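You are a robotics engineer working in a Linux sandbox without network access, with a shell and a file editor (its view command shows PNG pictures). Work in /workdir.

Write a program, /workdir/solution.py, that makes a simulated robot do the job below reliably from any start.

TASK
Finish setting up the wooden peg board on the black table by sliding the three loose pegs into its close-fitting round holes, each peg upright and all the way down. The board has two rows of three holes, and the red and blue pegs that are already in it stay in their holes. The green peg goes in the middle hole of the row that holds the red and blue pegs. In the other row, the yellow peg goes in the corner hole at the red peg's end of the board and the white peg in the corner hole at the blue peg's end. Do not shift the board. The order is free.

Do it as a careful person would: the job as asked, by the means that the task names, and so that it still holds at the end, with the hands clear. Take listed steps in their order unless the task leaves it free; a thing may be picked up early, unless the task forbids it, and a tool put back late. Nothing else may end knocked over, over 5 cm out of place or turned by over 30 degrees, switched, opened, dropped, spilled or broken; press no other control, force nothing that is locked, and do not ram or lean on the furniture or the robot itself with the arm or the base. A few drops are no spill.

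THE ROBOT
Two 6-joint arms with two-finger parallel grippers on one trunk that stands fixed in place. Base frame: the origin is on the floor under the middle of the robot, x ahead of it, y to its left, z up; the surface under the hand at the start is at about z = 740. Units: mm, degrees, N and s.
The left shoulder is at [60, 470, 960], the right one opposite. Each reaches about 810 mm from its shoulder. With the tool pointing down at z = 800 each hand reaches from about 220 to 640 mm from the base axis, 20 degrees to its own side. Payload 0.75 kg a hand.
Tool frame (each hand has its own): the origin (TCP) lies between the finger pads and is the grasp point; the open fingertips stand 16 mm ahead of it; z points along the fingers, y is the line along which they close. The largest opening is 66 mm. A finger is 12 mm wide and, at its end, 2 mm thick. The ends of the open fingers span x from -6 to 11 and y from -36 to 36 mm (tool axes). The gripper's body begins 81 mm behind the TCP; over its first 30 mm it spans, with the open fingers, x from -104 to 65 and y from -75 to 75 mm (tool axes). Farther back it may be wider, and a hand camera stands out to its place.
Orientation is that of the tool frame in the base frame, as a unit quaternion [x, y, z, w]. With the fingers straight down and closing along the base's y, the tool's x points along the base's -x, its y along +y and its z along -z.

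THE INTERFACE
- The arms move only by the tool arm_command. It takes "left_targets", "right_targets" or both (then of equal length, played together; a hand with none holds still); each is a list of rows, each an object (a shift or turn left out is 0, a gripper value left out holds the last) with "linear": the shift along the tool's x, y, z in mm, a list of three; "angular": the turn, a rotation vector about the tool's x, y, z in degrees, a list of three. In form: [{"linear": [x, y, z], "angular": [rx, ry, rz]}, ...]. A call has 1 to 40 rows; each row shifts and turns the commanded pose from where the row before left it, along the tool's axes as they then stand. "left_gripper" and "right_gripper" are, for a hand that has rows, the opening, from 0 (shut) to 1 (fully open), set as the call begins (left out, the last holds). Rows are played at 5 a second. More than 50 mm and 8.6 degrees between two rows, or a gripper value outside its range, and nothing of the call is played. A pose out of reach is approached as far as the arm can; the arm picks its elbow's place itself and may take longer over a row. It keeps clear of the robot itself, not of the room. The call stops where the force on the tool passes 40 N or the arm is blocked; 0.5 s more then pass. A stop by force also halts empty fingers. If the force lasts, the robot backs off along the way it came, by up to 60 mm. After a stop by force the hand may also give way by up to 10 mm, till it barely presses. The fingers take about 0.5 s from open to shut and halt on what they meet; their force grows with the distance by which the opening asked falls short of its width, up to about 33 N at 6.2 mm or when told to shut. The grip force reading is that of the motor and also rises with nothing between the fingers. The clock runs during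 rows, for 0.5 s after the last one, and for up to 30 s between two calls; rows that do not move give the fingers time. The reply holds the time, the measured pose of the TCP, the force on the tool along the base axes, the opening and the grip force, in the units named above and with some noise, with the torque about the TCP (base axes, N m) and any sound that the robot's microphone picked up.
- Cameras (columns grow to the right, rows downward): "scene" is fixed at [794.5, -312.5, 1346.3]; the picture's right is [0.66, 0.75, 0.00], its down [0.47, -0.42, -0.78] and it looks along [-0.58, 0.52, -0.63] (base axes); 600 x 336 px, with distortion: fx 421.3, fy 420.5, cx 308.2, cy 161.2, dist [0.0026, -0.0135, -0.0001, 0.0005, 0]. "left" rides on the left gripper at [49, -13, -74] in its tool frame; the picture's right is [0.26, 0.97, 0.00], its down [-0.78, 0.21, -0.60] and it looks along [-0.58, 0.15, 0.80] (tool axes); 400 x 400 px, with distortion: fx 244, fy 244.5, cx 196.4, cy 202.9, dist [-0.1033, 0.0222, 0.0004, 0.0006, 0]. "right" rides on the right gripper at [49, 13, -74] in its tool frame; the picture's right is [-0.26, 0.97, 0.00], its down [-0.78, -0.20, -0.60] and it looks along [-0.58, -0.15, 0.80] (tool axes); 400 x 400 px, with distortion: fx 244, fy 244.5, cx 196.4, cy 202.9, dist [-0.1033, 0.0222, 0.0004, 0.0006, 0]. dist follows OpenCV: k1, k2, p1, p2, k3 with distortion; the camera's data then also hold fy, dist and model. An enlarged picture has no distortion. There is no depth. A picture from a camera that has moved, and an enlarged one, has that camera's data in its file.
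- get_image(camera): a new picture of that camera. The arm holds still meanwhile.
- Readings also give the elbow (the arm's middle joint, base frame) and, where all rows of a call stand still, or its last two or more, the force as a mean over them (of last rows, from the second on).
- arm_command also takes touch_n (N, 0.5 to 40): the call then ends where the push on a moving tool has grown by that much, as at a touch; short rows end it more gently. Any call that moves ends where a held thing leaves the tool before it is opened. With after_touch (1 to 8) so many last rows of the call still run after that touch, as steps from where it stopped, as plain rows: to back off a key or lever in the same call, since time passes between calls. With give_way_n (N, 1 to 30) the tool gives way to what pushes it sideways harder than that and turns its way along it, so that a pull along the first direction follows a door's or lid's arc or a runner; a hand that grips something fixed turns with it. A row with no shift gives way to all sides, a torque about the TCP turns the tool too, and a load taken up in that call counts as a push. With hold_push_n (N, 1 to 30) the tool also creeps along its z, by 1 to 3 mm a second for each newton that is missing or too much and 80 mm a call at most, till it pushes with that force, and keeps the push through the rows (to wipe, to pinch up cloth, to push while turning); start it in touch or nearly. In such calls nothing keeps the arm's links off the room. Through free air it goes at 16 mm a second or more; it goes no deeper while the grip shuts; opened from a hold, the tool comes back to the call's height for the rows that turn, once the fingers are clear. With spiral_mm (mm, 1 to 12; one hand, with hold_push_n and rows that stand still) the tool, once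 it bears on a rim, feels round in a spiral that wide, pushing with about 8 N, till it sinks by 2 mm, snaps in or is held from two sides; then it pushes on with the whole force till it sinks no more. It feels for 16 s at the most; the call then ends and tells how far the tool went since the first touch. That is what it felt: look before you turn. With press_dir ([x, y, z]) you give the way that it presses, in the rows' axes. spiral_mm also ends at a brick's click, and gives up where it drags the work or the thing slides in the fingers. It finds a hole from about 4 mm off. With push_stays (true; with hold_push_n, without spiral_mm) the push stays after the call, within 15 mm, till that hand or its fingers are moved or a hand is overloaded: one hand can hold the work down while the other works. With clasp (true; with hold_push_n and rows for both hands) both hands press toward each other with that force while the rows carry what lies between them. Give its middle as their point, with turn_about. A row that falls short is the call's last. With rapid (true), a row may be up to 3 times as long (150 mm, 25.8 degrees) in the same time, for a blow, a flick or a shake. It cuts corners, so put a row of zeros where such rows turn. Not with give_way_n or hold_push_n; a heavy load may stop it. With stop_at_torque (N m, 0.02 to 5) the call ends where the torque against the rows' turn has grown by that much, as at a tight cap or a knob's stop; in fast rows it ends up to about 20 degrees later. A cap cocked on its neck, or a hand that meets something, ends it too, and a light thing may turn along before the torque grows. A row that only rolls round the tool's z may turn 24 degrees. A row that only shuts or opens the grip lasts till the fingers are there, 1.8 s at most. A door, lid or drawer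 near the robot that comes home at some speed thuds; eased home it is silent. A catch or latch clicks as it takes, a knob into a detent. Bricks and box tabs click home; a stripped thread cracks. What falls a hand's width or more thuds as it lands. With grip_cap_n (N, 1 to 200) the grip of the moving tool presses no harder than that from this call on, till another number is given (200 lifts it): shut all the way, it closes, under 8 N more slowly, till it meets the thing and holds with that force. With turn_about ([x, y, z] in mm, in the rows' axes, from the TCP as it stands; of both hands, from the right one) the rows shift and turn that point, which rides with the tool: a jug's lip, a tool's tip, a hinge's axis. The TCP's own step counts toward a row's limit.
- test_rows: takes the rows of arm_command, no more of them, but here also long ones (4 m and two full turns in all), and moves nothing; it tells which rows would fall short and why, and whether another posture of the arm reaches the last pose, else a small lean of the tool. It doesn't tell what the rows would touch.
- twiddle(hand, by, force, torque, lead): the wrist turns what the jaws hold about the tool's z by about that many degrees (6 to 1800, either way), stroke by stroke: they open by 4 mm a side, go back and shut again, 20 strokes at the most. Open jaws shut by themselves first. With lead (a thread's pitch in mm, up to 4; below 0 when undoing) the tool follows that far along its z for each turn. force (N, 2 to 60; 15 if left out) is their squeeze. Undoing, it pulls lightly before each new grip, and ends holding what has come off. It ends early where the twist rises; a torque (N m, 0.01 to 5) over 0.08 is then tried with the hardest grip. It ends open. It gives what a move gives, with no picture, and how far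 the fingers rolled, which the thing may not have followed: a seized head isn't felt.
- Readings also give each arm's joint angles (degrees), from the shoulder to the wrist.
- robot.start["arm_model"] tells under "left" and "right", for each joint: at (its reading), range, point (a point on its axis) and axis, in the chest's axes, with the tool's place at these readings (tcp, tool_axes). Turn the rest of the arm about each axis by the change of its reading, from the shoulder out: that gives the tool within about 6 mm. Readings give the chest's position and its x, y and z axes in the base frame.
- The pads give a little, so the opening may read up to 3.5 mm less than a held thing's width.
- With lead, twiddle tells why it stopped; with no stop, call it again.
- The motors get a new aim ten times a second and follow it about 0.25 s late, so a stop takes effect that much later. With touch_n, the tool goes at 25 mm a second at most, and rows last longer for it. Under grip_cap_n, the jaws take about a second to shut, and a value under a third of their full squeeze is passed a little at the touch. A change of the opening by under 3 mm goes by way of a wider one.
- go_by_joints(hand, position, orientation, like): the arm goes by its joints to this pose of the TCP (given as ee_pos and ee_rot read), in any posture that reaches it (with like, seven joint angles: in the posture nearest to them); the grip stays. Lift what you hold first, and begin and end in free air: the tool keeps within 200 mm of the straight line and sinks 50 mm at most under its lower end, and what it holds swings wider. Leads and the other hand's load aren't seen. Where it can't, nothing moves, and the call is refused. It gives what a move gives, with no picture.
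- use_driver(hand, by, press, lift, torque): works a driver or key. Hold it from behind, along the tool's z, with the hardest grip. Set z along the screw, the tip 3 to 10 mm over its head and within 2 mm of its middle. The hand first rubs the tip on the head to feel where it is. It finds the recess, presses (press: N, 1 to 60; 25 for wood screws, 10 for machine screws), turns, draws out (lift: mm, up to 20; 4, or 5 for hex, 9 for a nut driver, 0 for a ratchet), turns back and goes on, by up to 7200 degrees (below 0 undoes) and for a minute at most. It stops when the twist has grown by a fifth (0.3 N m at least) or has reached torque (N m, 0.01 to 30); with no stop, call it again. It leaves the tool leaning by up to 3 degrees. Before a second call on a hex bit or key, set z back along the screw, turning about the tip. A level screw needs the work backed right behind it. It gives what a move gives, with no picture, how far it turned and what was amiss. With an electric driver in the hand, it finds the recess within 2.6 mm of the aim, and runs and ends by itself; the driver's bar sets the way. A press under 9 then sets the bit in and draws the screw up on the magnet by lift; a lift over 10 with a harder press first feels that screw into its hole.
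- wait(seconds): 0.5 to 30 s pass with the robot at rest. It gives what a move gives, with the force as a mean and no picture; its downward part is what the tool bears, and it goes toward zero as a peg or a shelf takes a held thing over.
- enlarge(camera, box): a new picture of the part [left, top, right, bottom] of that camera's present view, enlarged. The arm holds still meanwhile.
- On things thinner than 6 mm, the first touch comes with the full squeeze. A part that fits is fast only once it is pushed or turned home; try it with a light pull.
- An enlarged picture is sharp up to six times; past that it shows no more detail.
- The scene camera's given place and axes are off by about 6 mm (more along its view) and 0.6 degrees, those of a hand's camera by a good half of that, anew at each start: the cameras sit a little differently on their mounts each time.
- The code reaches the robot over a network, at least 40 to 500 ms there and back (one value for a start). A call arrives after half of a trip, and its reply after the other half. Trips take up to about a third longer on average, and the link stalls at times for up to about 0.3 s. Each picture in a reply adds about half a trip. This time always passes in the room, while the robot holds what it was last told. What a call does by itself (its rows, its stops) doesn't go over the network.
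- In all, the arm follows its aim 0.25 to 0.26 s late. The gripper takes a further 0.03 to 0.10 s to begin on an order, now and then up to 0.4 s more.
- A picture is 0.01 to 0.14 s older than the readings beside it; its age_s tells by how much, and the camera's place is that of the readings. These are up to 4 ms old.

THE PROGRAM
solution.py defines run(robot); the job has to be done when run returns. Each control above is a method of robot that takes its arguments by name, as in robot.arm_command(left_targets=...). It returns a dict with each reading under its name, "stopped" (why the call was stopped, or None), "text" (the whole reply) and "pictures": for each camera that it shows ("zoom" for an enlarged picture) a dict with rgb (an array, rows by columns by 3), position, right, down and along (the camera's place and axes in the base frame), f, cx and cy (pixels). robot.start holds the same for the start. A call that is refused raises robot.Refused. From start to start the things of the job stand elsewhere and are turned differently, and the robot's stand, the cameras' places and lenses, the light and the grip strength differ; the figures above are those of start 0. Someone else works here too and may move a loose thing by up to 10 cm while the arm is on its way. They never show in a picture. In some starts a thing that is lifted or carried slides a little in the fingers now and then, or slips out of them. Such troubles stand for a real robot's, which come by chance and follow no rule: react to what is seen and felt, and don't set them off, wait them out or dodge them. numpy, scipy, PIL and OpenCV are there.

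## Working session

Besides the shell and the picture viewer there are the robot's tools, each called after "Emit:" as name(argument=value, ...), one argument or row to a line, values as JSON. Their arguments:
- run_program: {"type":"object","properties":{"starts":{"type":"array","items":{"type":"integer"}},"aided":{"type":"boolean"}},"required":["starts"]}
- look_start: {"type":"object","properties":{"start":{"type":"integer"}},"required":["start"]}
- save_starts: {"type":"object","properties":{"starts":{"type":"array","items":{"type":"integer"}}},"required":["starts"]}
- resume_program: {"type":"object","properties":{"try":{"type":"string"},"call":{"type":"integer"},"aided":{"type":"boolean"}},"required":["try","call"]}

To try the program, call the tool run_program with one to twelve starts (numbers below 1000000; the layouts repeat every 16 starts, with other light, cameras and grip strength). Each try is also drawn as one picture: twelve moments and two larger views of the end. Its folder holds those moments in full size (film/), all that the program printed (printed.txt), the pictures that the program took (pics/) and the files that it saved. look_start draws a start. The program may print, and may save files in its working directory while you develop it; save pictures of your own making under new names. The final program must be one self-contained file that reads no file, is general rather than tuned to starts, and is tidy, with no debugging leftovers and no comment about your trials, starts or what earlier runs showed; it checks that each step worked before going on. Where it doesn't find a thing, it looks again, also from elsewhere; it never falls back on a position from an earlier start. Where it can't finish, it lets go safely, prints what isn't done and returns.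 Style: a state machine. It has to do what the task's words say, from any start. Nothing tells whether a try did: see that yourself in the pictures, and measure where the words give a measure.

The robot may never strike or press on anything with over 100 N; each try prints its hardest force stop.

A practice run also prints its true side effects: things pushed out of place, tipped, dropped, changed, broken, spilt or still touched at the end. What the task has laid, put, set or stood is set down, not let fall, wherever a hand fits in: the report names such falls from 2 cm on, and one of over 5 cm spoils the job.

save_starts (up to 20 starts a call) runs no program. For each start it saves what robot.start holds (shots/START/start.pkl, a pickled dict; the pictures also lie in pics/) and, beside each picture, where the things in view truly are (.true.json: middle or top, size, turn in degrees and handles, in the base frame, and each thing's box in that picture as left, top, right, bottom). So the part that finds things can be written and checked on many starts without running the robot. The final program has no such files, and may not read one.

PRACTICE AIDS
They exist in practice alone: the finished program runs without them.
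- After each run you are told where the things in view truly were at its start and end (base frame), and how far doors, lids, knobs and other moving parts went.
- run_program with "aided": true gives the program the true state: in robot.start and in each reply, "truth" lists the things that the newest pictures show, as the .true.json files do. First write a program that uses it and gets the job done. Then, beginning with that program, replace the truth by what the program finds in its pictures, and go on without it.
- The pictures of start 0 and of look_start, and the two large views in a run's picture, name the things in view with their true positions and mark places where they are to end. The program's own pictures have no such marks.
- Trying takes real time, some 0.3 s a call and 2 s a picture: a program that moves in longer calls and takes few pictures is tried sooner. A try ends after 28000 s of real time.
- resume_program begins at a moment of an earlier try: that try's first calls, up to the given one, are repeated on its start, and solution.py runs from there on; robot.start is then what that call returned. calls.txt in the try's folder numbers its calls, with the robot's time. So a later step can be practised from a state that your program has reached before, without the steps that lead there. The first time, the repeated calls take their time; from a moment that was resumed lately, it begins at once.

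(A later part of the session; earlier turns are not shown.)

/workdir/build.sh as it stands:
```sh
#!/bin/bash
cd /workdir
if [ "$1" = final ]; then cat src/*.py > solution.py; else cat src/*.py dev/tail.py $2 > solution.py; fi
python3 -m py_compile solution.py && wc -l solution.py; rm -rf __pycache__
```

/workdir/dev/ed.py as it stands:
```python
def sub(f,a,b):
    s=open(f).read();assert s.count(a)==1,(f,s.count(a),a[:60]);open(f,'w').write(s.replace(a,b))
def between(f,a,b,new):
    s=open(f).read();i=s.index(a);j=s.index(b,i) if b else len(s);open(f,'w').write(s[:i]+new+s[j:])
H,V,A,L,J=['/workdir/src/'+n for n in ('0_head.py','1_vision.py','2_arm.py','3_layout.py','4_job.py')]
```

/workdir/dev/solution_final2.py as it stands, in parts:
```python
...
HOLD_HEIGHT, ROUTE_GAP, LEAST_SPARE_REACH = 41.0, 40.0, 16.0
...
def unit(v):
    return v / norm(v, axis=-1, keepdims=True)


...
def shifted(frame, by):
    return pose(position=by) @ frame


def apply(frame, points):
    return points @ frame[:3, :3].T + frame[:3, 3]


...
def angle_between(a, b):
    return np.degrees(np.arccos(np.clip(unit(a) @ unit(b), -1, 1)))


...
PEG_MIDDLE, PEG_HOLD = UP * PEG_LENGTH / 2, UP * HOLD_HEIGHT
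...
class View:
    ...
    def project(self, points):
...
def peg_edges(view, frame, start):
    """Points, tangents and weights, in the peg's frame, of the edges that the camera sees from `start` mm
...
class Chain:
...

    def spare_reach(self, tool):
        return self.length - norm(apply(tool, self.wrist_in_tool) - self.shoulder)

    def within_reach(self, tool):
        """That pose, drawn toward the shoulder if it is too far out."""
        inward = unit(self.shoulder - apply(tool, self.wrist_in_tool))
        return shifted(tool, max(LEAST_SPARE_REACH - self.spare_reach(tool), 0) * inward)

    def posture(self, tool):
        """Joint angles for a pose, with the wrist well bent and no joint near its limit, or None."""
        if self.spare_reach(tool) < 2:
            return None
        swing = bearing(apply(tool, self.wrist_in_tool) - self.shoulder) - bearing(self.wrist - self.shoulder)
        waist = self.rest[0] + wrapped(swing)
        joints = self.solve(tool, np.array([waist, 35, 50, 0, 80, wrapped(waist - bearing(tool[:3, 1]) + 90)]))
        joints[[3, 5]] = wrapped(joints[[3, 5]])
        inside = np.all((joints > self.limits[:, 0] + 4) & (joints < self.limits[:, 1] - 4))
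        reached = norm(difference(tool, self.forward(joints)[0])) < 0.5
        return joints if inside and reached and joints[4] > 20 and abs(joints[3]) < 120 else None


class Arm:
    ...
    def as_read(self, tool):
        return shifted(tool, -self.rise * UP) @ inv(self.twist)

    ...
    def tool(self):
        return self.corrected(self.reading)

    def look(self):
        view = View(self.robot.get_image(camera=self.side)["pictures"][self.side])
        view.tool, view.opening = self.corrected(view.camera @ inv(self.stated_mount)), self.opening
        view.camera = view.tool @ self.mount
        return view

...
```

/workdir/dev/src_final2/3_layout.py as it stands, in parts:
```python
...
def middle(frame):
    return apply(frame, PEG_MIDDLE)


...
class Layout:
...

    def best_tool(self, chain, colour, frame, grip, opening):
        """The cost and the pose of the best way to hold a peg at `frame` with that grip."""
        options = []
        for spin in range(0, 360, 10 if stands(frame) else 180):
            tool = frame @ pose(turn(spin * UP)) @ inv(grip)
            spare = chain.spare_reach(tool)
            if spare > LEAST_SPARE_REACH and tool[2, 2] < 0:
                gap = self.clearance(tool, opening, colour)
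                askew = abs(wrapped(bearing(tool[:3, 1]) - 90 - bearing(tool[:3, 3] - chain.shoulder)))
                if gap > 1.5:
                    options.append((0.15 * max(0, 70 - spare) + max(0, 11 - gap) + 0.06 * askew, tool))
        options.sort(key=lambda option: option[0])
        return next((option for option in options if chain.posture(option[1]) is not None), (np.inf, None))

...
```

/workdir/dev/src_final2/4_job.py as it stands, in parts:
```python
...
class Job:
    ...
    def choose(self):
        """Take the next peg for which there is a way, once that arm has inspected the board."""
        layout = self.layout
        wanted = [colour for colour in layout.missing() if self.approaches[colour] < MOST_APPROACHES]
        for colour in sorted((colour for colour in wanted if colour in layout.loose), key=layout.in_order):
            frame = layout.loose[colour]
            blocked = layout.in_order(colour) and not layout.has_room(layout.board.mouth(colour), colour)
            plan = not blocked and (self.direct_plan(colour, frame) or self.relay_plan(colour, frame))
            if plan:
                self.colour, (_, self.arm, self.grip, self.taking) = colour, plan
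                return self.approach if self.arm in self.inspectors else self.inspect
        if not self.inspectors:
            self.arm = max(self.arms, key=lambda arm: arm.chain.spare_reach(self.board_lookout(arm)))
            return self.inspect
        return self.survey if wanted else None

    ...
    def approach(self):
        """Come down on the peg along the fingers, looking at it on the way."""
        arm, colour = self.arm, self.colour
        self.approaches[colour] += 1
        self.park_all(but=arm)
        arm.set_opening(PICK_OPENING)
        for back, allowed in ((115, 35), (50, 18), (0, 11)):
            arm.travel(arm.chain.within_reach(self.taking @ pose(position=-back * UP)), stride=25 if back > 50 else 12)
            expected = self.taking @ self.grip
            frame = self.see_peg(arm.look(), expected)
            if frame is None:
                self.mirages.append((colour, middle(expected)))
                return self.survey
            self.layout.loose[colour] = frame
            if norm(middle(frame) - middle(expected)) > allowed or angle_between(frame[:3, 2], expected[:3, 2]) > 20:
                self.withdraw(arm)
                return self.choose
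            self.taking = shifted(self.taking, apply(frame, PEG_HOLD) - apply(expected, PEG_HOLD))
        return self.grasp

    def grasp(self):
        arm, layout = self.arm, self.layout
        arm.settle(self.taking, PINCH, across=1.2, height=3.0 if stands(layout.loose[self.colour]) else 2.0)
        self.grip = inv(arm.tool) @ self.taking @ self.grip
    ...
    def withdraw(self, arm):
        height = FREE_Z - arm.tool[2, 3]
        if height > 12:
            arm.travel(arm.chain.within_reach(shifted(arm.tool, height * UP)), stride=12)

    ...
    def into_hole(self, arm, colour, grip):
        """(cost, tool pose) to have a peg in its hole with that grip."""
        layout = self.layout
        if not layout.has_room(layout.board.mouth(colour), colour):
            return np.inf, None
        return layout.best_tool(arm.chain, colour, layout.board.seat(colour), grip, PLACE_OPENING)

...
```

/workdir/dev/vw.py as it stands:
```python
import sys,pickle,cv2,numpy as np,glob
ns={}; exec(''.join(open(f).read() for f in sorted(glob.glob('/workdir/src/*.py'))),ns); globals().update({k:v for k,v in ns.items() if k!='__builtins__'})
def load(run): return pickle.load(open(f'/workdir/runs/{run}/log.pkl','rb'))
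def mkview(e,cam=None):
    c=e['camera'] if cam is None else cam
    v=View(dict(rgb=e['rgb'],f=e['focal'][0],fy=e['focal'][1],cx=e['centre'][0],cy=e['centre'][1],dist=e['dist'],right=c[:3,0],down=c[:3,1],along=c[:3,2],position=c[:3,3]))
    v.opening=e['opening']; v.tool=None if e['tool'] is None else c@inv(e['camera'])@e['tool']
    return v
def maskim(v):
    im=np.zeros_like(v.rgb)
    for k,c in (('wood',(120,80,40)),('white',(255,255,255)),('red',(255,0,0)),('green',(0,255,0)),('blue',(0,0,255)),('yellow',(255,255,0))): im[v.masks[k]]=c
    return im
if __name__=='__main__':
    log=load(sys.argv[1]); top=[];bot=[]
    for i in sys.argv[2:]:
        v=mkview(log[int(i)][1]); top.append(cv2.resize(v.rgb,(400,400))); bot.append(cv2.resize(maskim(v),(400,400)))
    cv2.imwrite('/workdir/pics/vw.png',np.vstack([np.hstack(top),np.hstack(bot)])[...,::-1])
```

View /workdir/runs/040_start30/film.png

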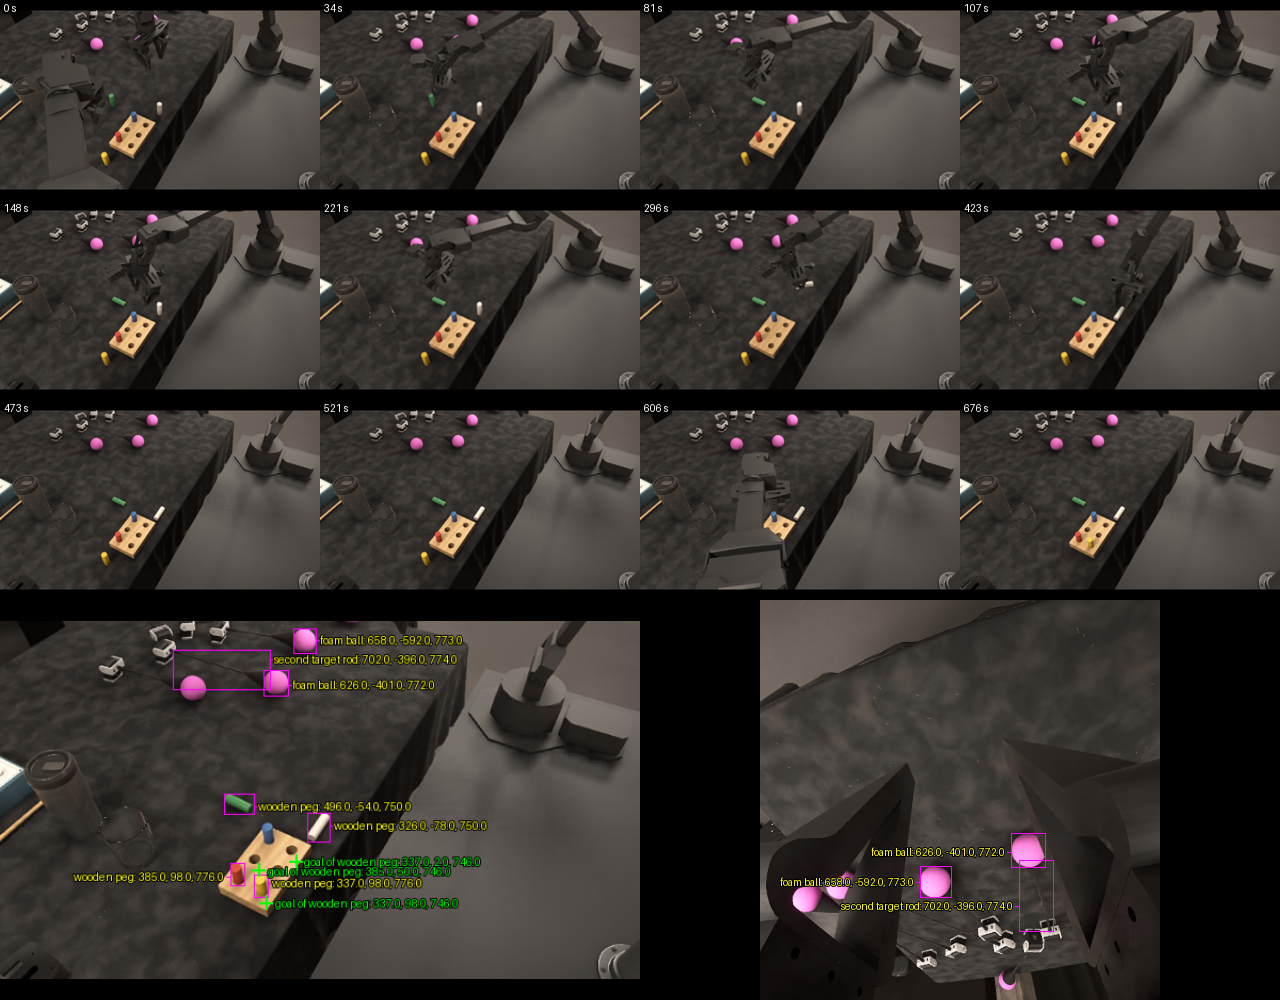

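Emit:
run_program(
  starts=[400000,400001,400002,400003,400004,400005,400006,400007,400008,400009,400010,400011],
)

```text
start 400000: the program ran to its end; ended at 176 s after 107 calls; force stops 0; side effects: none; picture: runs/041_start400000/film.png
truly, at the start (base frame, mm): wooden peg middle [518.0, -67.0, 770.0], turned -159.0 degrees; back middle hole top [448.0, 50.0, 746.0], turned -90.0 degrees; wooden peg middle [444.0, 180.0, 770.0], turned -90.0 degrees; front left hole top [400.0, 98.0, 746.0], turned -90.0 degrees; wooden peg middle [416.0, -88.0, 770.0], turned 5.0 degrees; front right hole top [400.0, 2.0, 746.0], turned -90.0 degrees; wooden peg middle [448.0, 98.0, 776.0], turned -90.0 degrees; wooden peg middle [448.0, 2.0, 776.0], turned -90.0 degrees; peg board middle [424.0, 50.0, 753.0], turned -90.0 degrees; tumbler middle [595.0, 130.0, 786.0], turned -90.0 degrees; lid middle [730.0, 130.0, 900.0], turned -60.0 degrees; travel mug middle [730.0, 130.0, 816.0], turned -60.0 degrees
truly, at the end (base frame, mm): wooden peg middle [448.0, 51.0, 776.0], turned -126.0 degrees; back middle hole top [448.0, 51.0, 746.0], turned -90.0 degrees; wooden peg middle [400.0, 99.0, 776.0], turned -96.0 degrees; front left hole top [400.0, 99.0, 746.0], turned -90.0 degrees; wooden peg middle [400.0, 3.0, 776.0], turned 4.0 degrees; front right hole top [400.0, 3.0, 746.0], turned -90.0 degrees; foam ball middle [626.0, -401.0, 772.0], turned -87.0 degrees; foam ball middle [658.0, -592.0, 773.0], turned -75.0 degrees; spare ball middle [690.0, 493.0, 775.0], turned -90.0 degrees; wooden peg middle [448.0, 99.0, 776.0], turned -90.0 degrees; spare ball middle [684.0, 566.0, 775.0], turned -90.0 degrees; second target rod middle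 [702.0, -396.0, 774.0], turned to 0.0 degrees (shut 0.0, open 8.0)
truly, parts that move: second target rod turns from 0 (shut) to 8 (open) degrees: 0 at the start, 0 to 0 on the way, 0 at the end

start 400001: the program ran to its end; ended at 191 s after 103 calls; force stops 0; side effects: none; picture: runs/041_start400001/film.png
truly, at the start (base frame, mm): wooden peg middle [419.0, 27.0, 770.0], turned -164.0 degrees; back middle hole top [354.0, 114.0, 746.0], turned -90.0 degrees; wooden peg middle [350.0, 244.0, 770.0], turned -90.0 degrees; front left hole top [306.0, 162.0, 746.0], turned -90.0 degrees; wooden peg middle [288.0, -39.0, 770.0], turned -47.0 degrees; front right hole top [306.0, 66.0, 746.0], turned -90.0 degrees; wooden peg middle [354.0, 162.0, 776.0], turned -90.0 degrees; wooden peg middle [354.0, 66.0, 776.0], turned -90.0 degrees; peg board middle [330.0, 114.0, 753.0], turned -90.0 degrees; spare ball middle [690.0, 443.0, 775.0], turned -90.0 degrees; tumbler middle [595.0, 80.0, 786.0], turned -90.0 degrees; spare ball middle [684.0, 516.0, 775.0], turned -90.0 degrees; lid middle [730.0, 80.0, 900.0], turned -60.0 degrees
truly, at the end (base frame, mm): wooden peg middle [354.0, 114.0, 776.0], turned -166.0 degrees; back middle hole top [354.0, 114.0, 746.0], turned -90.0 degrees; wooden peg middle [306.0, 162.0, 776.0], turned -95.0 degrees; front left hole top [306.0, 162.0, 746.0], turned -90.0 degrees; wooden peg middle [306.0, 66.0, 776.0], turned -22.0 degrees; front right hole top [306.0, 66.0, 746.0], turned -90.0 degrees; wooden peg middle [354.0, 162.0, 776.0], turned -90.0 degrees; foam ball middle [626.0, -451.0, 772.0], turned -87.0 degrees; peg board middle [330.0, 114.0, 753.0], turned -90.0 degrees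; spare ball middle [690.0, 443.0, 775.0], turned -90.0 degrees; spare ball middle [684.0, 516.0, 775.0], turned -90.0 degrees; second target rod middle [702.0, -446.0, 774.0], turned to 0.0 degrees (shut 0.0, open 8.0); wooden peg middle [354.0, 66.0, 776.0], turned -90.0 degrees; foam ball middle [658.0, -642.0, 773.0], turned -75.0 degrees
truly, parts that move: second target rod turns from 0 (shut) to 8 (open) degrees: 0 at the start, 0 to 0 on the way, 0 at the end

start 400002: the program ran to its end; ended at 188 s after 105 calls; force stops 0; side effects: none; picture: runs/041_start400002/film.png
truly, at the start (base frame, mm): wooden peg middle [467.0, -34.0, 770.0], turned -145.0 degrees; back middle hole top [354.0, 95.0, 746.0], turned -90.0 degrees; wooden peg middle [350.0, 225.0, 770.0], turned -90.0 degrees; front left hole top [306.0, 143.0, 746.0], turned -90.0 degrees; wooden peg middle [294.0, -59.0, 770.0], turned -25.0 degrees; front right hole top [306.0, 47.0, 746.0], turned -90.0 degrees; wooden peg middle [354.0, 47.0, 776.0], turned -90.0 degrees; wooden peg middle [354.0, 143.0, 776.0], turned -90.0 degrees; peg board middle [330.0, 95.0, 753.0], turned -90.0 degrees; spare ball middle [690.0, 443.0, 775.0], turned -90.0 degrees; spare ball middle [684.0, 516.0, 775.0], turned -90.0 degrees; tumbler middle [595.0, 80.0, 786.0], turned -90.0 degrees; lid middle [730.0, 80.0, 900.0], turned -60.0 degrees; spare ball middle [753.0, 513.0, 775.0], turned -90.0 degrees; ball tray middle [750.0, 480.0, 757.0], turned -88.0 degrees; travel mug middle [730.0, 80.0, 816.0], turned -60.0 degrees
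truly, at the end (base frame, mm): wooden peg middle [354.0, 96.0, 776.0], turned -110.0 degrees; back middle hole top [354.0, 96.0, 746.0], turned -90.0 degrees; wooden peg middle [306.0, 144.0, 776.0], turned -100.0 degrees; front left hole top [306.0, 144.0, 746.0], turned -90.0 degrees; wooden peg middle [306.0, 48.0, 776.0], turned -32.0 degrees; front right hole top [306.0, 48.0, 746.0], turned -90.0 degrees; foam ball middle [626.0, -451.0, 772.0], turned -87.0 degrees; wooden peg middle [354.0, 144.0, 776.0], turned -90.0 degrees; peg board middle [330.0, 96.0, 753.0], turned -90.0 degrees; second target rod middle [702.0, -446.0, 774.0], turned to 0.0 degrees (shut 0.0, open 8.0); foam ball middle [658.0, -642.0, 773.0], turned -75.0 degrees
truly, parts that move: second target rod turns from 0 (shut) to 8 (open) degrees: 0 at the start, 0 to 0 on the way, 0 at the end

start 400003: the program ran to its end; ended at 243 s after 111 calls; force stops 0; side effects: none; picture: runs/041_start400003/film.png
truly, at the start (base frame, mm): wooden peg middle [433.0, -97.0, 770.0], turned -120.0 degrees; back middle hole top [304.0, 70.0, 746.0], turned -90.0 degrees; wooden peg middle [300.0, 200.0, 770.0], turned -90.0 degrees; front left hole top [256.0, 118.0, 746.0], turned -90.0 degrees; wooden peg middle [282.0, -147.0, 770.0], turned 36.0 degrees; front right hole top [256.0, 22.0, 746.0], turned -90.0 degrees; wooden peg middle [304.0, 118.0, 776.0], turned -90.0 degrees; wooden peg middle [304.0, 22.0, 776.0], turned -90.0 degrees; peg board middle [280.0, 70.0, 753.0], turned -90.0 degrees; tumbler middle [545.0, 30.0, 786.0], turned -90.0 degrees; lid middle [680.0, 30.0, 900.0], turned -60.0 degrees; travel mug middle [680.0, 30.0, 816.0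], turned -60.0 degrees; spare ball middle [640.0, 393.0, 775.0], turned -90.0 degrees; foam ball middle [576.0, -501.0, 772.0], turned -87.0 degrees
truly, at the end (base frame, mm): wooden peg middle [304.0, 70.0, 776.0], turned -97.0 degrees; back middle hole top [304.0, 70.0, 746.0], turned -90.0 degrees; wooden peg middle [256.0, 117.0, 776.0], turned -96.0 degrees; front left hole top [256.0, 118.0, 746.0], turned -90.0 degrees; wooden peg middle [257.0, 21.0, 776.0], turned 21.0 degrees; front right hole top [256.0, 22.0, 746.0], turned -90.0 degrees; foam ball middle [576.0, -501.0, 772.0], turned -87.0 degrees; spare ball middle [640.0, 393.0, 775.0], turned -90.0 degrees; second target rod middle [652.0, -496.0, 774.0], turned to 0.0 degrees (shut 0.0, open 8.0); wooden peg middle [304.0, 118.0, 776.0], turned -90.0 degrees; foam ball middle [608.0, -692.0, 773.0], turned -75.0 degrees; ball tray middle [700.0, 430.0, 757.0], turned -88.0 degrees
truly, parts that move: second target rod turns from 0 (shut) to 8 (open) degrees: 0 at the start, 0 to 0 on the way, 0 at the end

start 400004: the program ran to its end; ended at 170 s after 97 calls; force stops 0; side effects: none; picture: runs/041_start400004/film.png
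truly, at the start (base frame, mm): wooden peg middle [490.0, -180.0, 770.0], turned -149.0 degrees; back middle hole top [404.0, -84.0, 746.0], turned -90.0 degrees; wooden peg middle [400.0, 46.0, 770.0], turned -90.0 degrees; front left hole top [356.0, -36.0, 746.0], turned -90.0 degrees; wooden peg middle [378.0, -347.0, 770.0], turned -168.0 degrees; front right hole top [356.0, -132.0, 746.0], turned -90.0 degrees; wooden peg middle [404.0, -132.0, 776.0], turned -90.0 degrees; wooden peg middle [404.0, -36.0, 776.0], turned -90.0 degrees; peg board middle [380.0, -84.0, 753.0], turned -90.0 degrees; foam ball middle [676.0, -501.0, 772.0], turned -87.0 degrees
truly, at the end (base frame, mm): wooden peg middle [404.0, -84.0, 776.0], turned -131.0 degrees; back middle hole top [404.0, -84.0, 746.0], turned -90.0 degrees; wooden peg middle [356.0, -36.0, 776.0], turned -94.0 degrees; front left hole top [356.0, -36.0, 746.0], turned -90.0 degrees; wooden peg middle [356.0, -132.0, 776.0], turned -140.0 degrees; front right hole top [356.0, -132.0, 746.0], turned -90.0 degrees; wooden peg middle [404.0, -132.0, 776.0], turned -90.0 degrees; foam ball middle [676.0, -501.0, 772.0], turned -87.0 degrees; peg board middle [380.0, -84.0, 753.0], turned -90.0 degrees
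truly, parts that move: second target rod turns from 0 (shut) to 8 (open) degrees: 0 at the start, 0 to 0 on the way, 0 at the end

start 400005: the program ran to its end; ended at 196 s after 109 calls; force stops 0; side effects: none; picture: runs/041_start400005/film.png
truly, at the start (base frame, mm): wooden peg middle [461.0, -72.0, 770.0], turned -151.0 degrees; back middle hole top [354.0, 71.0, 746.0], turned -90.0 degrees; wooden peg middle [350.0, 201.0, 770.0], turned -90.0 degrees; front left hole top [306.0, 119.0, 746.0], turned -90.0 degrees; wooden peg middle [332.0, -37.0, 770.0], turned -43.0 degrees; front right hole top [306.0, 23.0, 746.0], turned -90.0 degrees; wooden peg middle [354.0, 23.0, 776.0], turned -90.0 degrees; peg board middle [330.0, 71.0, 753.0], turned -90.0 degrees; wooden peg middle [354.0, 119.0, 776.0], turned -90.0 degrees; tumbler middle [595.0, 80.0, 786.0], turned -90.0 degrees; lid middle [730.0, 80.0, 900.0], turned -60.0 degrees
truly, at the end (base frame, mm): wooden peg middle [354.0, 71.0, 776.0], turned -112.0 degrees; back middle hole top [354.0, 71.0, 746.0], turned -90.0 degrees; wooden peg middle [306.0, 119.0, 776.0], turned -100.0 degrees; front left hole top [306.0, 119.0, 746.0], turned -90.0 degrees; wooden peg middle [307.0, 23.0, 776.0], turned -40.0 degrees; front right hole top [306.0, 23.0, 746.0], turned -90.0 degrees; foam ball middle [626.0, -451.0, 772.0], turned -87.0 degrees; wooden peg middle [354.0, 119.0, 776.0], turned -90.0 degrees; spare ball middle [684.0, 516.0, 775.0], turned -90.0 degrees; spare ball middle [690.0, 443.0, 775.0], turned -90.0 degrees; second target rod middle [702.0, -446.0, 774.0], turned to 0.0 degrees (shut 0.0, open 8.0); foam ball middle [658.0, -642.0, 773.0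], turned -75.0 degrees
truly, parts that move: second target rod turns from 0 (shut) to 8 (open) degrees: 0 at the start, 0 to 0 on the way, 0 at the end

start 400006: the program ran to its end; ended at 191 s after 101 calls; force stops 0; side effects: none; picture: runs/041_start400006/film.png
truly, at the start (base frame, mm): wooden peg middle [338.0, -146.0, 770.0], turned -150.0 degrees; back middle hole top [304.0, 45.0, 746.0], turned -90.0 degrees; wooden peg middle [300.0, 175.0, 770.0], turned -90.0 degrees; front left hole top [256.0, 93.0, 746.0], turned -90.0 degrees; wooden peg middle [257.0, -199.0, 770.0], turned 9.0 degrees; front right hole top [256.0, -3.0, 746.0], turned -90.0 degrees; wooden peg middle [304.0, 93.0, 776.0], turned -90.0 degrees; wooden peg middle [304.0, -3.0, 776.0], turned -90.0 degrees; peg board middle [280.0, 45.0, 753.0], turned -90.0 degrees; tumbler middle [545.0, 80.0, 786.0], turned -90.0 degrees; lid middle [680.0, 80.0, 900.0], turned -60.0 degrees; second target rod middle [652.0, -446.0, 774.0], turned to 0.0 degrees (shut 0.0, open 8.0); foam ball middle [741.0, -337.0, 772.0], turned -83.0 degrees; travel mug middle [680.0, 80.0, 816.0], turned -60.0 degrees
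truly, at the end (base frame, mm): wooden peg middle [304.0, 44.0, 776.0], turned -141.0 degrees; back middle hole top [304.0, 44.0, 746.0], turned -90.0 degrees; wooden peg middle [256.0, 92.0, 776.0], turned -94.0 degrees; front left hole top [256.0, 92.0, 746.0], turned -90.0 degrees; wooden peg middle [257.0, -4.0, 776.0], turned 5.0 degrees; front right hole top [256.0, -4.0, 746.0], turned -90.0 degrees; foam ball middle [576.0, -451.0, 772.0], turned -87.0 degrees; spare ball middle [640.0, 443.0, 775.0], turned -90.0 degrees; spare ball middle [634.0, 516.0, 775.0], turned -90.0 degrees; second target rod middle [652.0, -446.0, 774.0], turned to 0.0 degrees (shut 0.0, open 8.0); foam ball middle [608.0, -642.0, 773.0], turned -75.0 degrees; wooden peg middle [304.0, 92.0, 776.0], turned -90.0 degrees; spare ball middle [703.0, 513.0, 775.0], turned -90.0 degrees; fifth target rod middle [667.0, -627.0, 774.0], turned to 0.0 degrees (shut 0.0, open 8.0); ball tray middle [700.0, 480.0, 757.0], turned -88.0 degrees
truly, parts that move: second target rod turns from 0 (shut) to 8 (open) degrees: 0 at the start, 0 to 0 on the way, 0 at the end; fifth target rod turns from 0 (shut) to 8 (open) degrees: 0 at the start, 0 to 0 on the way, 0 at the end

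start 400007: the program ran to its end; ended at 254 s after 127 calls; force stops 0; side effects: none; picture: runs/041_start400007/film.png
truly, at the start (base frame, mm): wooden peg middle [408.0, -194.0, 770.0], turned -33.0 degrees; back middle hole top [354.0, 40.0, 746.0], turned -90.0 degrees; wooden peg middle [350.0, 170.0, 770.0], turned -90.0 degrees; front left hole top [306.0, 88.0, 746.0], turned -90.0 degrees; wooden peg middle [289.0, -81.0, 770.0], turned 70.0 degrees; front right hole top [306.0, -8.0, 746.0], turned -90.0 degrees; wooden peg middle [354.0, 88.0, 776.0], turned -90.0 degrees; wooden peg middle [354.0, -8.0, 776.0], turned -90.0 degrees; peg board middle [330.0, 40.0, 753.0], turned -90.0 degrees; tumbler middle [595.0, 30.0, 786.0], turned -90.0 degrees; lid middle [730.0, 30.0, 900.0], turned -60.0 degrees
truly, at the end (base frame, mm): wooden peg middle [354.0, 40.0, 776.0], turned -5.0 degrees; back middle hole top [354.0, 40.0, 746.0], turned -90.0 degrees; wooden peg middle [306.0, 88.0, 776.0], turned -94.0 degrees; front left hole top [306.0, 88.0, 746.0], turned -90.0 degrees; wooden peg middle [306.0, -8.0, 776.0], turned 70.0 degrees; front right hole top [306.0, -8.0, 746.0], turned -90.0 degrees; foam ball middle [626.0, -501.0, 772.0], turned -87.0 degrees; wooden peg middle [354.0, 88.0, 776.0], turned -90.0 degrees; second target rod middle [702.0, -496.0, 774.0], turned to 0.0 degrees (shut 0.0, open 8.0)
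truly, parts that move: second target rod turns from 0 (shut) to 8 (open) degrees: 0 at the start, 0 to 0 on the way, 0 at the end

start 400008: the program ran to its end; ended at 178 s after 104 calls; force stops 0; side effects: none; picture: runs/041_start400008/film.png
truly, at the start (base frame, mm): wooden peg middle [479.0, 35.0, 770.0], turned -105.0 degrees; back middle hole top [354.0, 169.0, 746.0], turned -90.0 degrees; wooden peg middle [350.0, 299.0, 770.0], turned -90.0 degrees; front left hole top [306.0, 217.0, 746.0], turned -90.0 degrees; wooden peg middle [305.0, 48.0, 770.0], turned 89.0 degrees; front right hole top [306.0, 121.0, 746.0], turned -90.0 degrees; foam ball middle [658.0, -592.0, 773.0], turned -75.0 degrees; wooden peg middle [354.0, 217.0, 776.0], turned -90.0 degrees; foam ball middle [614.0, -788.0, 770.0], turned -53.0 degrees; peg board middle [330.0, 169.0, 753.0], turned -90.0 degrees; fifth target rod middle [717.0, -577.0, 774.0], turned to 0.0 degrees (shut 0.0, open 8.0); fourth target rod middle [697.0, -727.0, 772.0], turned to 0.0 degrees (shut 0.0, open 8.0); wooden peg middle [354.0, 121.0, 776.0], turned -90.0 degrees; foam ball middle [620.0, -877.0, 783.0], turned -57.0 degrees; second target rod middle [702.0, -396.0, 774.0], turned to 0.0 degrees (shut 0.0, open 8.0); sixth target rod middle [697.0, -827.0, 783.0], turned to 0.0 degrees (shut 0.0, open 8.0)
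truly, at the end (base frame, mm): wooden peg middle [354.0, 169.0, 776.0], turned -96.0 degrees; back middle hole top [354.0, 169.0, 746.0], turned -90.0 degrees; wooden peg middle [306.0, 217.0, 776.0], turned -105.0 degrees; front left hole top [306.0, 217.0, 746.0], turned -90.0 degrees; wooden peg middle [306.0, 121.0, 776.0], turned 94.0 degrees; front right hole top [306.0, 121.0, 746.0], turned -90.0 degrees; wooden peg middle [354.0, 217.0, 776.0], turned -90.0 degrees; peg board middle [330.0, 169.0, 753.0], turned -90.0 degrees; foam ball middle [626.0, -401.0, 772.0], turned -87.0 degrees; wooden peg middle [354.0, 121.0, 776.0], turned -90.0 degrees; foam ball middle [658.0, -592.0, 773.0], turned -75.0 degrees; second target rod middle [702.0, -396.0, 774.0], turned to 0.0 degrees (shut 0.0, open 8.0)
truly, parts that move: fifth target rod turns from 0 (shut) to 8 (open) degrees: 0 at the start, 0 to 0 on the way, 0 at the end; fourth target rod turns from 0 (shut) to 8 (open) degrees: 0 at the start, 0 to 0 on the way, 0 at the end; second target rod turns from 0 (shut) to 8 (open) degrees: 0 at the start, 0 to 0 on the way, 0 at the end; sixth target rod turns from 0 (shut) to 8 (open) degrees: 0 at the start, 0 to 0 on the way, 0 at the end

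start 400009: the program ran to its end; ended at 190 s after 105 calls; force stops 0; side effects: none; picture: runs/041_start400009/film.png
truly, at the start (base frame, mm): wooden peg middle [459.0, -62.0, 770.0], turned -177.0 degrees; back middle hole top [354.0, 38.0, 746.0], turned -90.0 degrees; wooden peg middle [350.0, 168.0, 770.0], turned -90.0 degrees; front left hole top [306.0, 86.0, 746.0], turned -90.0 degrees; wooden peg middle [326.0, -206.0, 770.0], turned -60.0 degrees; front right hole top [306.0, -10.0, 746.0], turned -90.0 degrees; wooden peg middle [354.0, -10.0, 776.0], turned -90.0 degrees; wooden peg middle [354.0, 86.0, 776.0], turned -90.0 degrees; peg board middle [330.0, 38.0, 753.0], turned -90.0 degrees; tumbler middle [595.0, 80.0, 786.0], turned -90.0 degrees; lid middle [730.0, 80.0, 900.0], turned -60.0 degrees
truly, at the end (base frame, mm): wooden peg middle [354.0, 38.0, 776.0], turned -155.0 degrees; back middle hole top [354.0, 38.0, 746.0], turned -90.0 degrees; wooden peg middle [306.0, 86.0, 776.0], turned -101.0 degrees; front left hole top [306.0, 86.0, 746.0], turned -90.0 degrees; wooden peg middle [306.0, -10.0, 776.0], turned -39.0 degrees; front right hole top [306.0, -10.0, 746.0], turned -90.0 degrees; foam ball middle [626.0, -451.0, 772.0], turned -87.0 degrees; spare ball middle [690.0, 443.0, 775.0], turned -90.0 degrees; spare ball middle [684.0, 516.0, 775.0], turned -90.0 degrees; wooden peg middle [354.0, 86.0, 776.0], turned -90.0 degrees; second target rod middle [702.0, -446.0, 774.0], turned to 0.0 degrees (shut 0.0, open 8.0); foam ball middle [658.0, -642.0, 773.0], turned -75.0 degrees
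truly, parts that move: second target rod turns from 0 (shut) to 8 (open) degrees: 0 at the start, 0 to 0 on the way, 0 at the end

start 400010: the program ran to its end; ended at 187 s after 104 calls; force stops 0; side effects: none; picture: runs/041_start400010/film.png
truly, at the start (base frame, mm): wooden peg middle [429.0, -125.0, 770.0], turned 82.0 degrees; back middle hole top [363.0, 0.0, 746.0], turned -90.0 degrees; wooden peg middle [359.0, 130.0, 770.0], turned -90.0 degrees; front left hole top [315.0, 48.0, 746.0], turned -90.0 degrees; wooden peg middle [283.0, -153.0, 770.0], turned 180.0 degrees; front right hole top [315.0, -48.0, 746.0], turned -90.0 degrees; wooden peg middle [363.0, 48.0, 776.0], turned -90.0 degrees; peg board middle [339.0, 0.0, 753.0], turned -90.0 degrees; wooden peg middle [363.0, -48.0, 776.0], turned -90.0 degrees; tumbler middle [545.0, 80.0, 786.0], turned -90.0 degrees; foam ball middle [576.0, -451.0, 772.0], turned -87.0 degrees; lid middle [680.0, 80.0, 900.0], turned -60.0 degrees; second target rod middle [652.0, -446.0, 774.0], turned to 0.0 degrees (shut 0.0, open 8.0); foam ball middle [741.0, -337.0, 772.0], turned -83.0 degrees; travel mug middle [680.0, 80.0, 816.0], turned -60.0 degrees
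truly, at the end (base frame, mm): wooden peg middle [363.0, 0.0, 776.0], turned 100.0 degrees; back middle hole top [363.0, 0.0, 746.0], turned -90.0 degrees; wooden peg middle [315.0, 48.0, 776.0], turned -99.0 degrees; front left hole top [315.0, 48.0, 746.0], turned -90.0 degrees; wooden peg middle [315.0, -48.0, 776.0], turned 176.0 degrees; front right hole top [315.0, -48.0, 746.0], turned -90.0 degrees; foam ball middle [576.0, -451.0, 772.0], turned -87.0 degrees; second target rod middle [652.0, -446.0, 774.0], turned to 0.0 degrees (shut 0.0, open 8.0); foam ball middle [608.0, -642.0, 773.0], turned -75.0 degrees; fifth target rod middle [667.0, -627.0, 774.0], turned to 0.0 degrees (shut 0.0, open 8.0)
truly, parts that move: second target rod turns from 0 (shut) to 8 (open) degrees: 0 at the start, 0 to 0 on the way, 0 at the end; first target rod turns from 0 (shut) to 8 (open) degrees: -0 at the start, -0 to -0 on the way, -0 at the end; fifth target rod turns from 0 (shut) to 8 (open) degrees: 0 at the start, 0 to 0 on the way, 0 at the end

start 400011: the program ran to its end; ended at 228 s after 110 calls; force stops 0; side effects: none; picture: runs/041_start400011/film.png
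truly, at the start (base frame, mm): wooden peg middle [543.0, -182.0, 770.0], turned 10.0 degrees; back middle hole top [450.0, 0.0, 746.0], turned -90.0 degrees; wooden peg middle [446.0, 130.0, 770.0], turned -90.0 degrees; front left hole top [402.0, 48.0, 746.0], turned -90.0 degrees; wooden peg middle [421.0, -143.0, 770.0], turned 154.0 degrees; front right hole top [402.0, -48.0, 746.0], turned -90.0 degrees; wooden peg middle [450.0, 48.0, 776.0], turned -90.0 degrees; peg board middle [426.0, 0.0, 753.0], turned -90.0 degrees; wooden peg middle [450.0, -48.0, 776.0], turned -90.0 degrees; tumbler middle [595.0, 80.0, 786.0], turned -90.0 degrees; lid middle [730.0, 80.0, 900.0], turned -60.0 degrees
truly, at the end (base frame, mm): wooden peg middle [450.0, 0.0, 776.0], turned 50.0 degrees; back middle hole top [450.0, 0.0, 746.0], turned -90.0 degrees; wooden peg middle [402.0, 48.0, 776.0], turned -96.0 degrees; front left hole top [402.0, 48.0, 746.0], turned -90.0 degrees; wooden peg middle [403.0, -48.0, 776.0], turned 165.0 degrees; front right hole top [402.0, -48.0, 746.0], turned -90.0 degrees; foam ball middle [626.0, -451.0, 772.0], turned -87.0 degrees; second target rod middle [702.0, -446.0, 774.0], turned to 0.0 degrees (shut 0.0, open 8.0); foam ball middle [658.0, -642.0, 773.0], turned -75.0 degrees
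truly, parts that move: second target rod turns from 0 (shut) to 8 (open) degrees: 0 at the start, 0 to 0 on the way, 0 at the end; first target rod turns from 0 (shut) to 8 (open) degrees: -0 at the start, -0 to -0 on the way, -0 at the end
```

```bash
cd /workdir && cat runs/041_*/printed.txt | head; grep -n "chain\b" src/3_layout.py src/4_job.py; python3 - <<'E'
exec(open('dev/ed.py').read())
between(A,'''    def within_reach(self, tool):''','''    def posture(self, tool):''','')
sub(A,'''    def look(self):
''','''    def spare_reach(self, tool):
        return self.chain.spare_reach(self.as_read(tool))

    def within_reach(self, tool):
        """That pose, drawn toward the shoulder if it is too far out."""
        inward = unit(self.chain.shoulder - apply(tool, self.chain.wrist_in_tool))
        return shifted(tool, max(LEAST_SPARE_REACH - self.spare_reach(tool), 0) * inward)

    def reaches(self, tool):
        return self.chain.posture(self.as_read(tool)) is not None

    def look(self):
''')
sub(L,"def best_tool(self, chain, colour","def best_tool(self, arm, colour")
sub(L,"spare = chain.spare_reach(tool)","spare = arm.spare_reach(tool)")
sub(L,"tool[:3, 3] - chain.shoulder","tool[:3, 3] - arm.chain.shoulder")
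sub(L,"if chain.posture(option[1]) is not None)","if arm.reaches(option[1]))")
s=open(J).read()
s=s.replace("best_tool(arm.chain,","best_tool(arm,").replace("arm.chain.within_reach","arm.within_reach").replace("arm.chain.spare_reach","arm.spare_reach")
open(J,'w').write(s)
sub(J,'''            if norm(middle(frame) - middle(expected)) > allowed or angle_between(frame[:3, 2], expected[:3, 2]) > 20:
                self.withdraw(arm)
                return self.choose
            self.taking = shifted(self.taking, apply(frame, PEG_HOLD) - apply(expected, PEG_HOLD))
''','''            self.taking = shifted(self.taking, apply(frame, PEG_HOLD) - apply(expected, PEG_HOLD))
            if (norm(middle(frame) - middle(expected)) > allowed or angle_between(frame[:3, 2], expected[:3, 2]) > 20
                    or back < 100 and arm.spare_reach(self.taking) < LEAST_SPARE_REACH / 2):
                self.withdraw(arm)
                return self.choose
''')
E
./build.sh dev dev/x_drop.py; ls -la runs/03[68]_*/log.pkl | wc -l
```

```text
src/3_layout.py:88:    def best_tool(self, chain, colour, frame, grip, opening):
src/3_layout.py:93:            spare = chain.spare_reach(tool)
src/3_layout.py:96:                askew = abs(wrapped(bearing(tool[:3, 1]) - 90 - bearing(tool[:3, 3] - chain.shoulder)))
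src/3_layout.py:100:        return next((option for option in options if chain.posture(option[1]) is not None), (np.inf, None))
src/4_job.py:80:            self.arm = max(self.arms, key=lambda arm: arm.chain.spare_reach(self.board_lookout(arm)))
src/4_job.py:114:            arm.travel(arm.chain.within_reach(self.taking @ pose(position=-back * UP)), stride=25 if back > 50 else 12)
src/4_job.py:169:            arm.travel(arm.chain.within_reach(aloft), centre, stride=12)
src/4_job.py:286:            arm.travel(arm.chain.within_reach(shifted(arm.tool, height * UP)), stride=12)
src/4_job.py:290:            place = arm.chain.shoulder * [0, 0.96, 0] + [330, 0, 1000]
src/4_job.py:298:            tool = placing(tool_rotation(bearing(centre - arm.chain.shoulder), lean), np.array([-14, 0, 185]), centre)
src/4_job.py:299:            if arm.chain.spare_reach(tool) > 30:
src/4_job.py:333:        return layout.best_tool(arm.chain, colour, layout.board.seat(colour), grip, PLACE_OPENING)
src/4_job.py:341:            cost, tool = self.layout.best_tool(arm.chain, colour, pinched, grip, PICK_OPENING)
src/4_job.py:377:                effort, tool = self.layout.best_tool(arm.chain, colour, frame, grip, PICK_OPENING)
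src/4_job.py:393:            side = np.sign(arm.chain.shoulder[1])
1577 solution.py
24
```

Emit:
run_program(
  starts=[30],
)

```text
start 30: the program ran to its end; ended at 561 s after 249 calls; force stops 5, the hardest at 44 N; side effects: none; picture: runs/042_start30/film.png
truly, at the start (base frame, mm): wooden peg middle [511.0, -33.0, 770.0], turned 154.0 degrees; back middle hole top [385.0, 50.0, 746.0], turned -90.0 degrees; wooden peg middle [381.0, 180.0, 770.0], turned -90.0 degrees; front left hole top [337.0, 98.0, 746.0], turned -90.0 degrees; wooden peg middle [328.0, -84.0, 770.0], turned -139.0 degrees; front right hole top [337.0, 2.0, 746.0], turned -90.0 degrees; wooden peg middle [385.0, 2.0, 776.0], turned -90.0 degrees; wooden peg middle [385.0, 98.0, 776.0], turned -90.0 degrees; peg board middle [361.0, 50.0, 753.0], turned -90.0 degrees; tumbler middle [595.0, 130.0, 786.0], turned -90.0 degrees; lid middle [730.0, 130.0, 900.0], turned -60.0 degrees; travel mug middle [730.0, 130.0, 816.0], turned -60.0 degrees
truly, at the end (base frame, mm): wooden peg middle [384.0, 50.0, 776.0], turned 29.0 degrees; back middle hole top [385.0, 50.0, 746.0], turned -90.0 degrees; wooden peg middle [337.0, 98.0, 776.0], turned -106.0 degrees; front left hole top [337.0, 98.0, 746.0], turned -90.0 degrees; wooden peg middle [348.0, -127.0, 749.0], turned 166.0 degrees; front right hole top [337.0, 2.0, 746.0], turned -90.0 degrees; foam ball middle [626.0, -401.0, 772.0], turned -87.0 degrees; foam ball middle [658.0, -592.0, 773.0], turned -75.0 degrees; wooden peg middle [384.0, 98.0, 776.0], turned -90.0 degrees; second target rod middle [702.0, -396.0, 774.0], turned to 0.0 degrees (shut 0.0, open 8.0)
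truly, parts that move: second target rod turns from 0 (shut) to 8 (open) degrees: 0 at the start, 0 to 0 on the way, 0 at the end; first target rod turns from 0 (shut) to 8 (open) degrees: -0 at the start, -0 to -0 on the way, -0 at the end
A step was cut short: test drop
A step was cut short: test drop
A step was cut short: stopped in row 7 (right hand): the force on the tool passed its limit at 41 N (the readings are from after the stop); the commanded pose is now the measured one
A step was cut short: stopped in row 7 (right hand): the force on the tool passed its limit at 43 N (the readings are from after the stop); the commanded pose is now the measured one
A step was cut short: stopped in row 7 (right hand): the force on the tool passed its limit at 40 N (the readings are from after the stop); the commanded pose is now the measured one
A step was cut short: stopped in row 7 (right hand): the force on the tool passed its limit at 40 N (the readings are from after the stop); the commanded pose is now the measured one
A step was cut short: stopped in row 7 (right hand): the force on the tool passed its limit at 44 N (the readings are from after the stop); the commanded pose is now the measured one
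Not done: the white peg is not in its hole.
SiAGL!!R iAGLTDR iAGLcaeIR iAGL!!R iAiA!!R iA!!R iA!!R iA!!R iA!!R iAiAAGLcaeIR iF | calls 249 pics 76 t 561 real 303
```

```bash
cd /workdir && awk '/decide white/{f=1} f' runs/042_start30/trace.txt | cut -c1-165 | grep -v "find_board" | sed -n 8,42p; cat > dev/q54.py <<'E'
exec(open('/workdir/dev/vw.py').read().split("if __name__")[0])
np.set_printoptions(suppress=True,precision=2)
log=load(sys.argv[1]); ims=[]
stop=[i for i,(k,e) in enumerate(log) if k=='call' and e['rep'].get('stopped')][0]
ids=sorted({e['view'] for k,e in log[:stop] if k=='fit_peg' and e['state']=='approach'})[-2:]
print(log[stop][1]['rep']['text'][:900])
for i in ids:
    P=max((e for k,e in log if k=='fit_peg' and e['view']==i),key=lambda e:e['res'][1]); v=mkview(log[i][1],P['camera']); f=P['res'][0]
    im=cv2.resize(v.rgb,None,fx=2,fy=2,interpolation=cv2.INTER_CUBIC); print(i,'cam',v.camera[:3,3],v.camera[:3,2],'tool',v.tool[:3,3],v.tool[:3,2],'peg',middle(f))
    for p in v.project(apply(f,peg_edges(v,f,0)[0])): cv2.circle(im,tuple(((p+.5)*2-.5).round().astype(int).tolist()),1,(255,0,255),-1)
    ims.append(im)
cv2.imwrite('/workdir/pics/vw.png',np.hstack(ims)[...,::-1])
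E
python3 dev/q54.py 042_start30
```

```text
[226]     fit_board v270 [361.4  60.1 766.1] n[-0.1 -0. ] yaw 3.3 ag 0.99
[226]     fit_peg v270 green [385.2  60.8 745.9] d[ 0.1 -0.6 -0.1] ax[-0.4  0.5] ag 0.71
[226]     fit_peg v270 green [386.5  64.  757.6] d[ 1.4  2.6 11.6] ax[-7.2 -7.7] ag 0.58
[226] choose white right tcp [338.5  19.6 945.5] w 65.8 grip [ 7.7  0.7 48.6] 9.6
[226]     loose {'yellow': ([382.0, 190.0, 770.0], 'up'), 'white': ([341.0, -121.0, 750.0], 'LYING')} ['green']
[226] approach white right tcp [338.5  19.6 945.5] w 65.8 grip [35.6 -0.  34. ] 55.0
[240]       ~ travel want [-203.2  -92.9  -94.8] err [ 0.7 -1.8  1.2] [0.  0.4 0.3] b 0.1 0.1 -0.3 0.2 -0.1 -0.1 tr 1.01 F6
[240]     fit_peg v282 white [346.8 -96.6 736.5] d[ -1.7  -4.5 -13. ] ax[-18.8 -54.1] ag 0.45
[240]     fit_peg v282 white [ 323.7 -163.3  734.5] d[ -1.5   5.8 -15. ] ax[18.2 54.3] ag 0.96
[244]       ~ travel want [ 15.9  16.2 -70.3] err [-0.1  0.1 -3. ] [ 0.1 -0.4  0.1] b 0.1 -0.1 -0.2 0.2 -0.0 -0.1 tr 0.91 F6
[244]     fit_peg v288 white [ 342.5 -102.   734.5] d[2.2 3.6 0.8] ax[-24.3 -51.9] ag 0.02
[244]     fit_peg v288 white [ 309.6 -152.4  738.6] d[ -2.3   5.6 -10.9] ax[17.2 54.6] ag 0.97
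[248]       ~ travel want [  0.    0.  100.9] err [0.7 0.9 1.5] [-0.3  0.3 -0.4] b 0.0 -0.0 -0.2 -0.1 -0.1 0.2 tr 0.88 F6
[248] choose white right tcp [ 320.  -179.3  881.5] w 42.1 grip [35.6 -0.  34. ] 55.0
[248]     loose {'yellow': ([382.0, 190.0, 770.0], 'up'), 'white': ([319.0, -124.0, 738.0], 'LYING')} ['green']
[248] inspect yellow left tcp [ 329.6  451.7 1000.3] w 66.1 grip [ 9.1 -0.  48.4] 10.0
[256]       ~ travel want [-195.8 -188.7  118.5] err [-0.7  0.7  1.7] [0.  0.4 0.2] b -0.0 0.1 -0.2 0.0 -0.1 0.1 tr 0.85 F3
[262]       ~ travel want [  39.1 -366.2  -50.6] err [-2.9  1.1 -2.9] [-0.5 -0.5  0.2] b -0.0 0.1 -0.3 -0.0 -0.0 0.1 tr 1.21 F8
[262]     fit_board v299 [357.5  43.5 767.6] n[0.  2.4] yaw 2.9 ag 1.00
[262]     fit_peg v299 green [382.7  51.9 745.3] d[ 1.1 -0.2 -0.7] ax[-0.3 -0.1] ag 0.77
[262]     fit_peg v299 green [383.9  49.4 758. ] d[ 2.3 -2.7 12. ] ax[-7.2  6.8] ag 0.55
[262] choose yellow left tcp [340.5  85.5 946.2] w 66.1 grip [ 9.1 -0.  48.4] 10.0
[262]     loose {'yellow': ([382.0, 190.0, 770.0], 'up'), 'white': ([341.0, -121.0, 750.0], 'LYING')} ['green']
[262] approach white right tcp [ 329.  -451.1 1001.7] w 42.1 grip [35.6 -0.  34. ] 55.0
[269]       ~ travel want [-301.9  207.    53.8] err [-0.3  0.6  1.5] [ 0.1  0.4 -0. ] b 0.0 0.3 -0.3 -0.1 -0.0 0.1 tr 1.14 F7
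[277]       ~ travel want [   7.6  248.5 -150.4] err [ 0.7 -0.6 -1.2] [ 0.2 -0.3  0.1] b 0.0 0.0 -0.1 0.1 -0.1 -0.1 tr 0.79 F6
[277]     fit_peg v312 white [346.  -96.4 737.3] d[ -2.8  -4.9 -12.2] ax[-18.2 -54.3] ag 0.46
[277]     fit_peg v312 white [ 323.2 -162.8  733.9] d[ -1.6   6.  -15.6] ax[18.2 54.3] ag 0.97
[281]       ~ travel want [ 16.4  16.  -68.4] err [-2.4 -0.2 -1.1] [ 0.5  0.1 -0.1] b -0.1 0.0 -0.2 0.4 0.1 -0.3 tr 0.81 F8
[281]     fit_peg v318 white [334.6 -96.1 726.6] d[-5.3  9.1 -6.6] ax[-17.3 -54.6] ag 0.09
[281]     fit_peg v318 white [ 309.8 -152.7  738.3] d[ -2.1   5.6 -11.2] ax[17.3 54.6] ag 0.97
[284] STOPPED 137 stopped in row 7 (right hand): the force on the tool passed its limit at 41 N (the readings are from after the stop); the commanded pose is now the
[284] recover white right tcp [ 318.7 -150.1  754.2] w 42.1 grip [35.6 -0.  34. ] 55.0
[284] release white right tcp [ 318.7 -150.1  754.2] w 42.1 grip [35.6 -0.  34. ] 55.0
[289]       ~ travel want [  0.    0.  125.3] err [-1.3  0.6  3.8] [-0.2  0.5 -0.3] b -0.0 0.4 -0.2 -0.0 0.1 0.1 tr 0.63 F3
t: 283.5
left_ee_pos: [330.3, 452.2, 1001.5]
left_ee_rot: [-0.001, 1.0, -0.013, 0.019]
left_ft_force: [-4.7, 1.8, -4.0]
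left_ft_torque: [-0.11, -0.38, 0.01]
left_grip_width: 66.1
left_grasp_force: 0.1
left_joint angles: [2.8, -16.9, 0.0, 119.1, 1.4, 75.6, 2.5]
left_elbow: [29.6, 470.5, 1265.3]
right_ee_pos: [318.7, -150.1, 750.4]
right_ee_rot: [0.743, 0.594, 0.208, -0.226]
right_ft_force: [1.7, 3.1, -1.8]
right_ft_torque: [-0.09, -0.16, -0.1]
right_grip_width: 42.1
right_grasp_force: 0.0
right_joint angles: [39.0, 30.6, 0.0, 126.1, 96.0, 25.5, 51.0]
right_elbow: [219.9, -346.2, 1187.0]
right joints allow a turn about the tool's z of: [120.0, -220.0]
chest position: [-0.0, 0.3, 959.9]
chest axes: [[1.0, 0.0001, 0.0], [-0.0001, 1.0, -0.0001], [0.0, 0.0001, 1.0]]
stops so far: 1, the hardest at 41 N
stopped in row 7 (right hand): the force on the tool passed its limit at 41 N (the readings 
312 cam [ 331.73 -210.65  941.22] [-0.15  0.03 -0.99] tool [ 320.36 -203.38  849.7 ] [ 0.15  0.55 -0.82] peg [ 332.77 -134.4   733.23]
318 cam [ 329.93 -189.26  871.9 ] [-0.15  0.02 -0.99] tool [ 318.8  -182.69  780.3 ] [ 0.15  0.55 -0.82] peg [ 318.86 -124.07  737.68]
```

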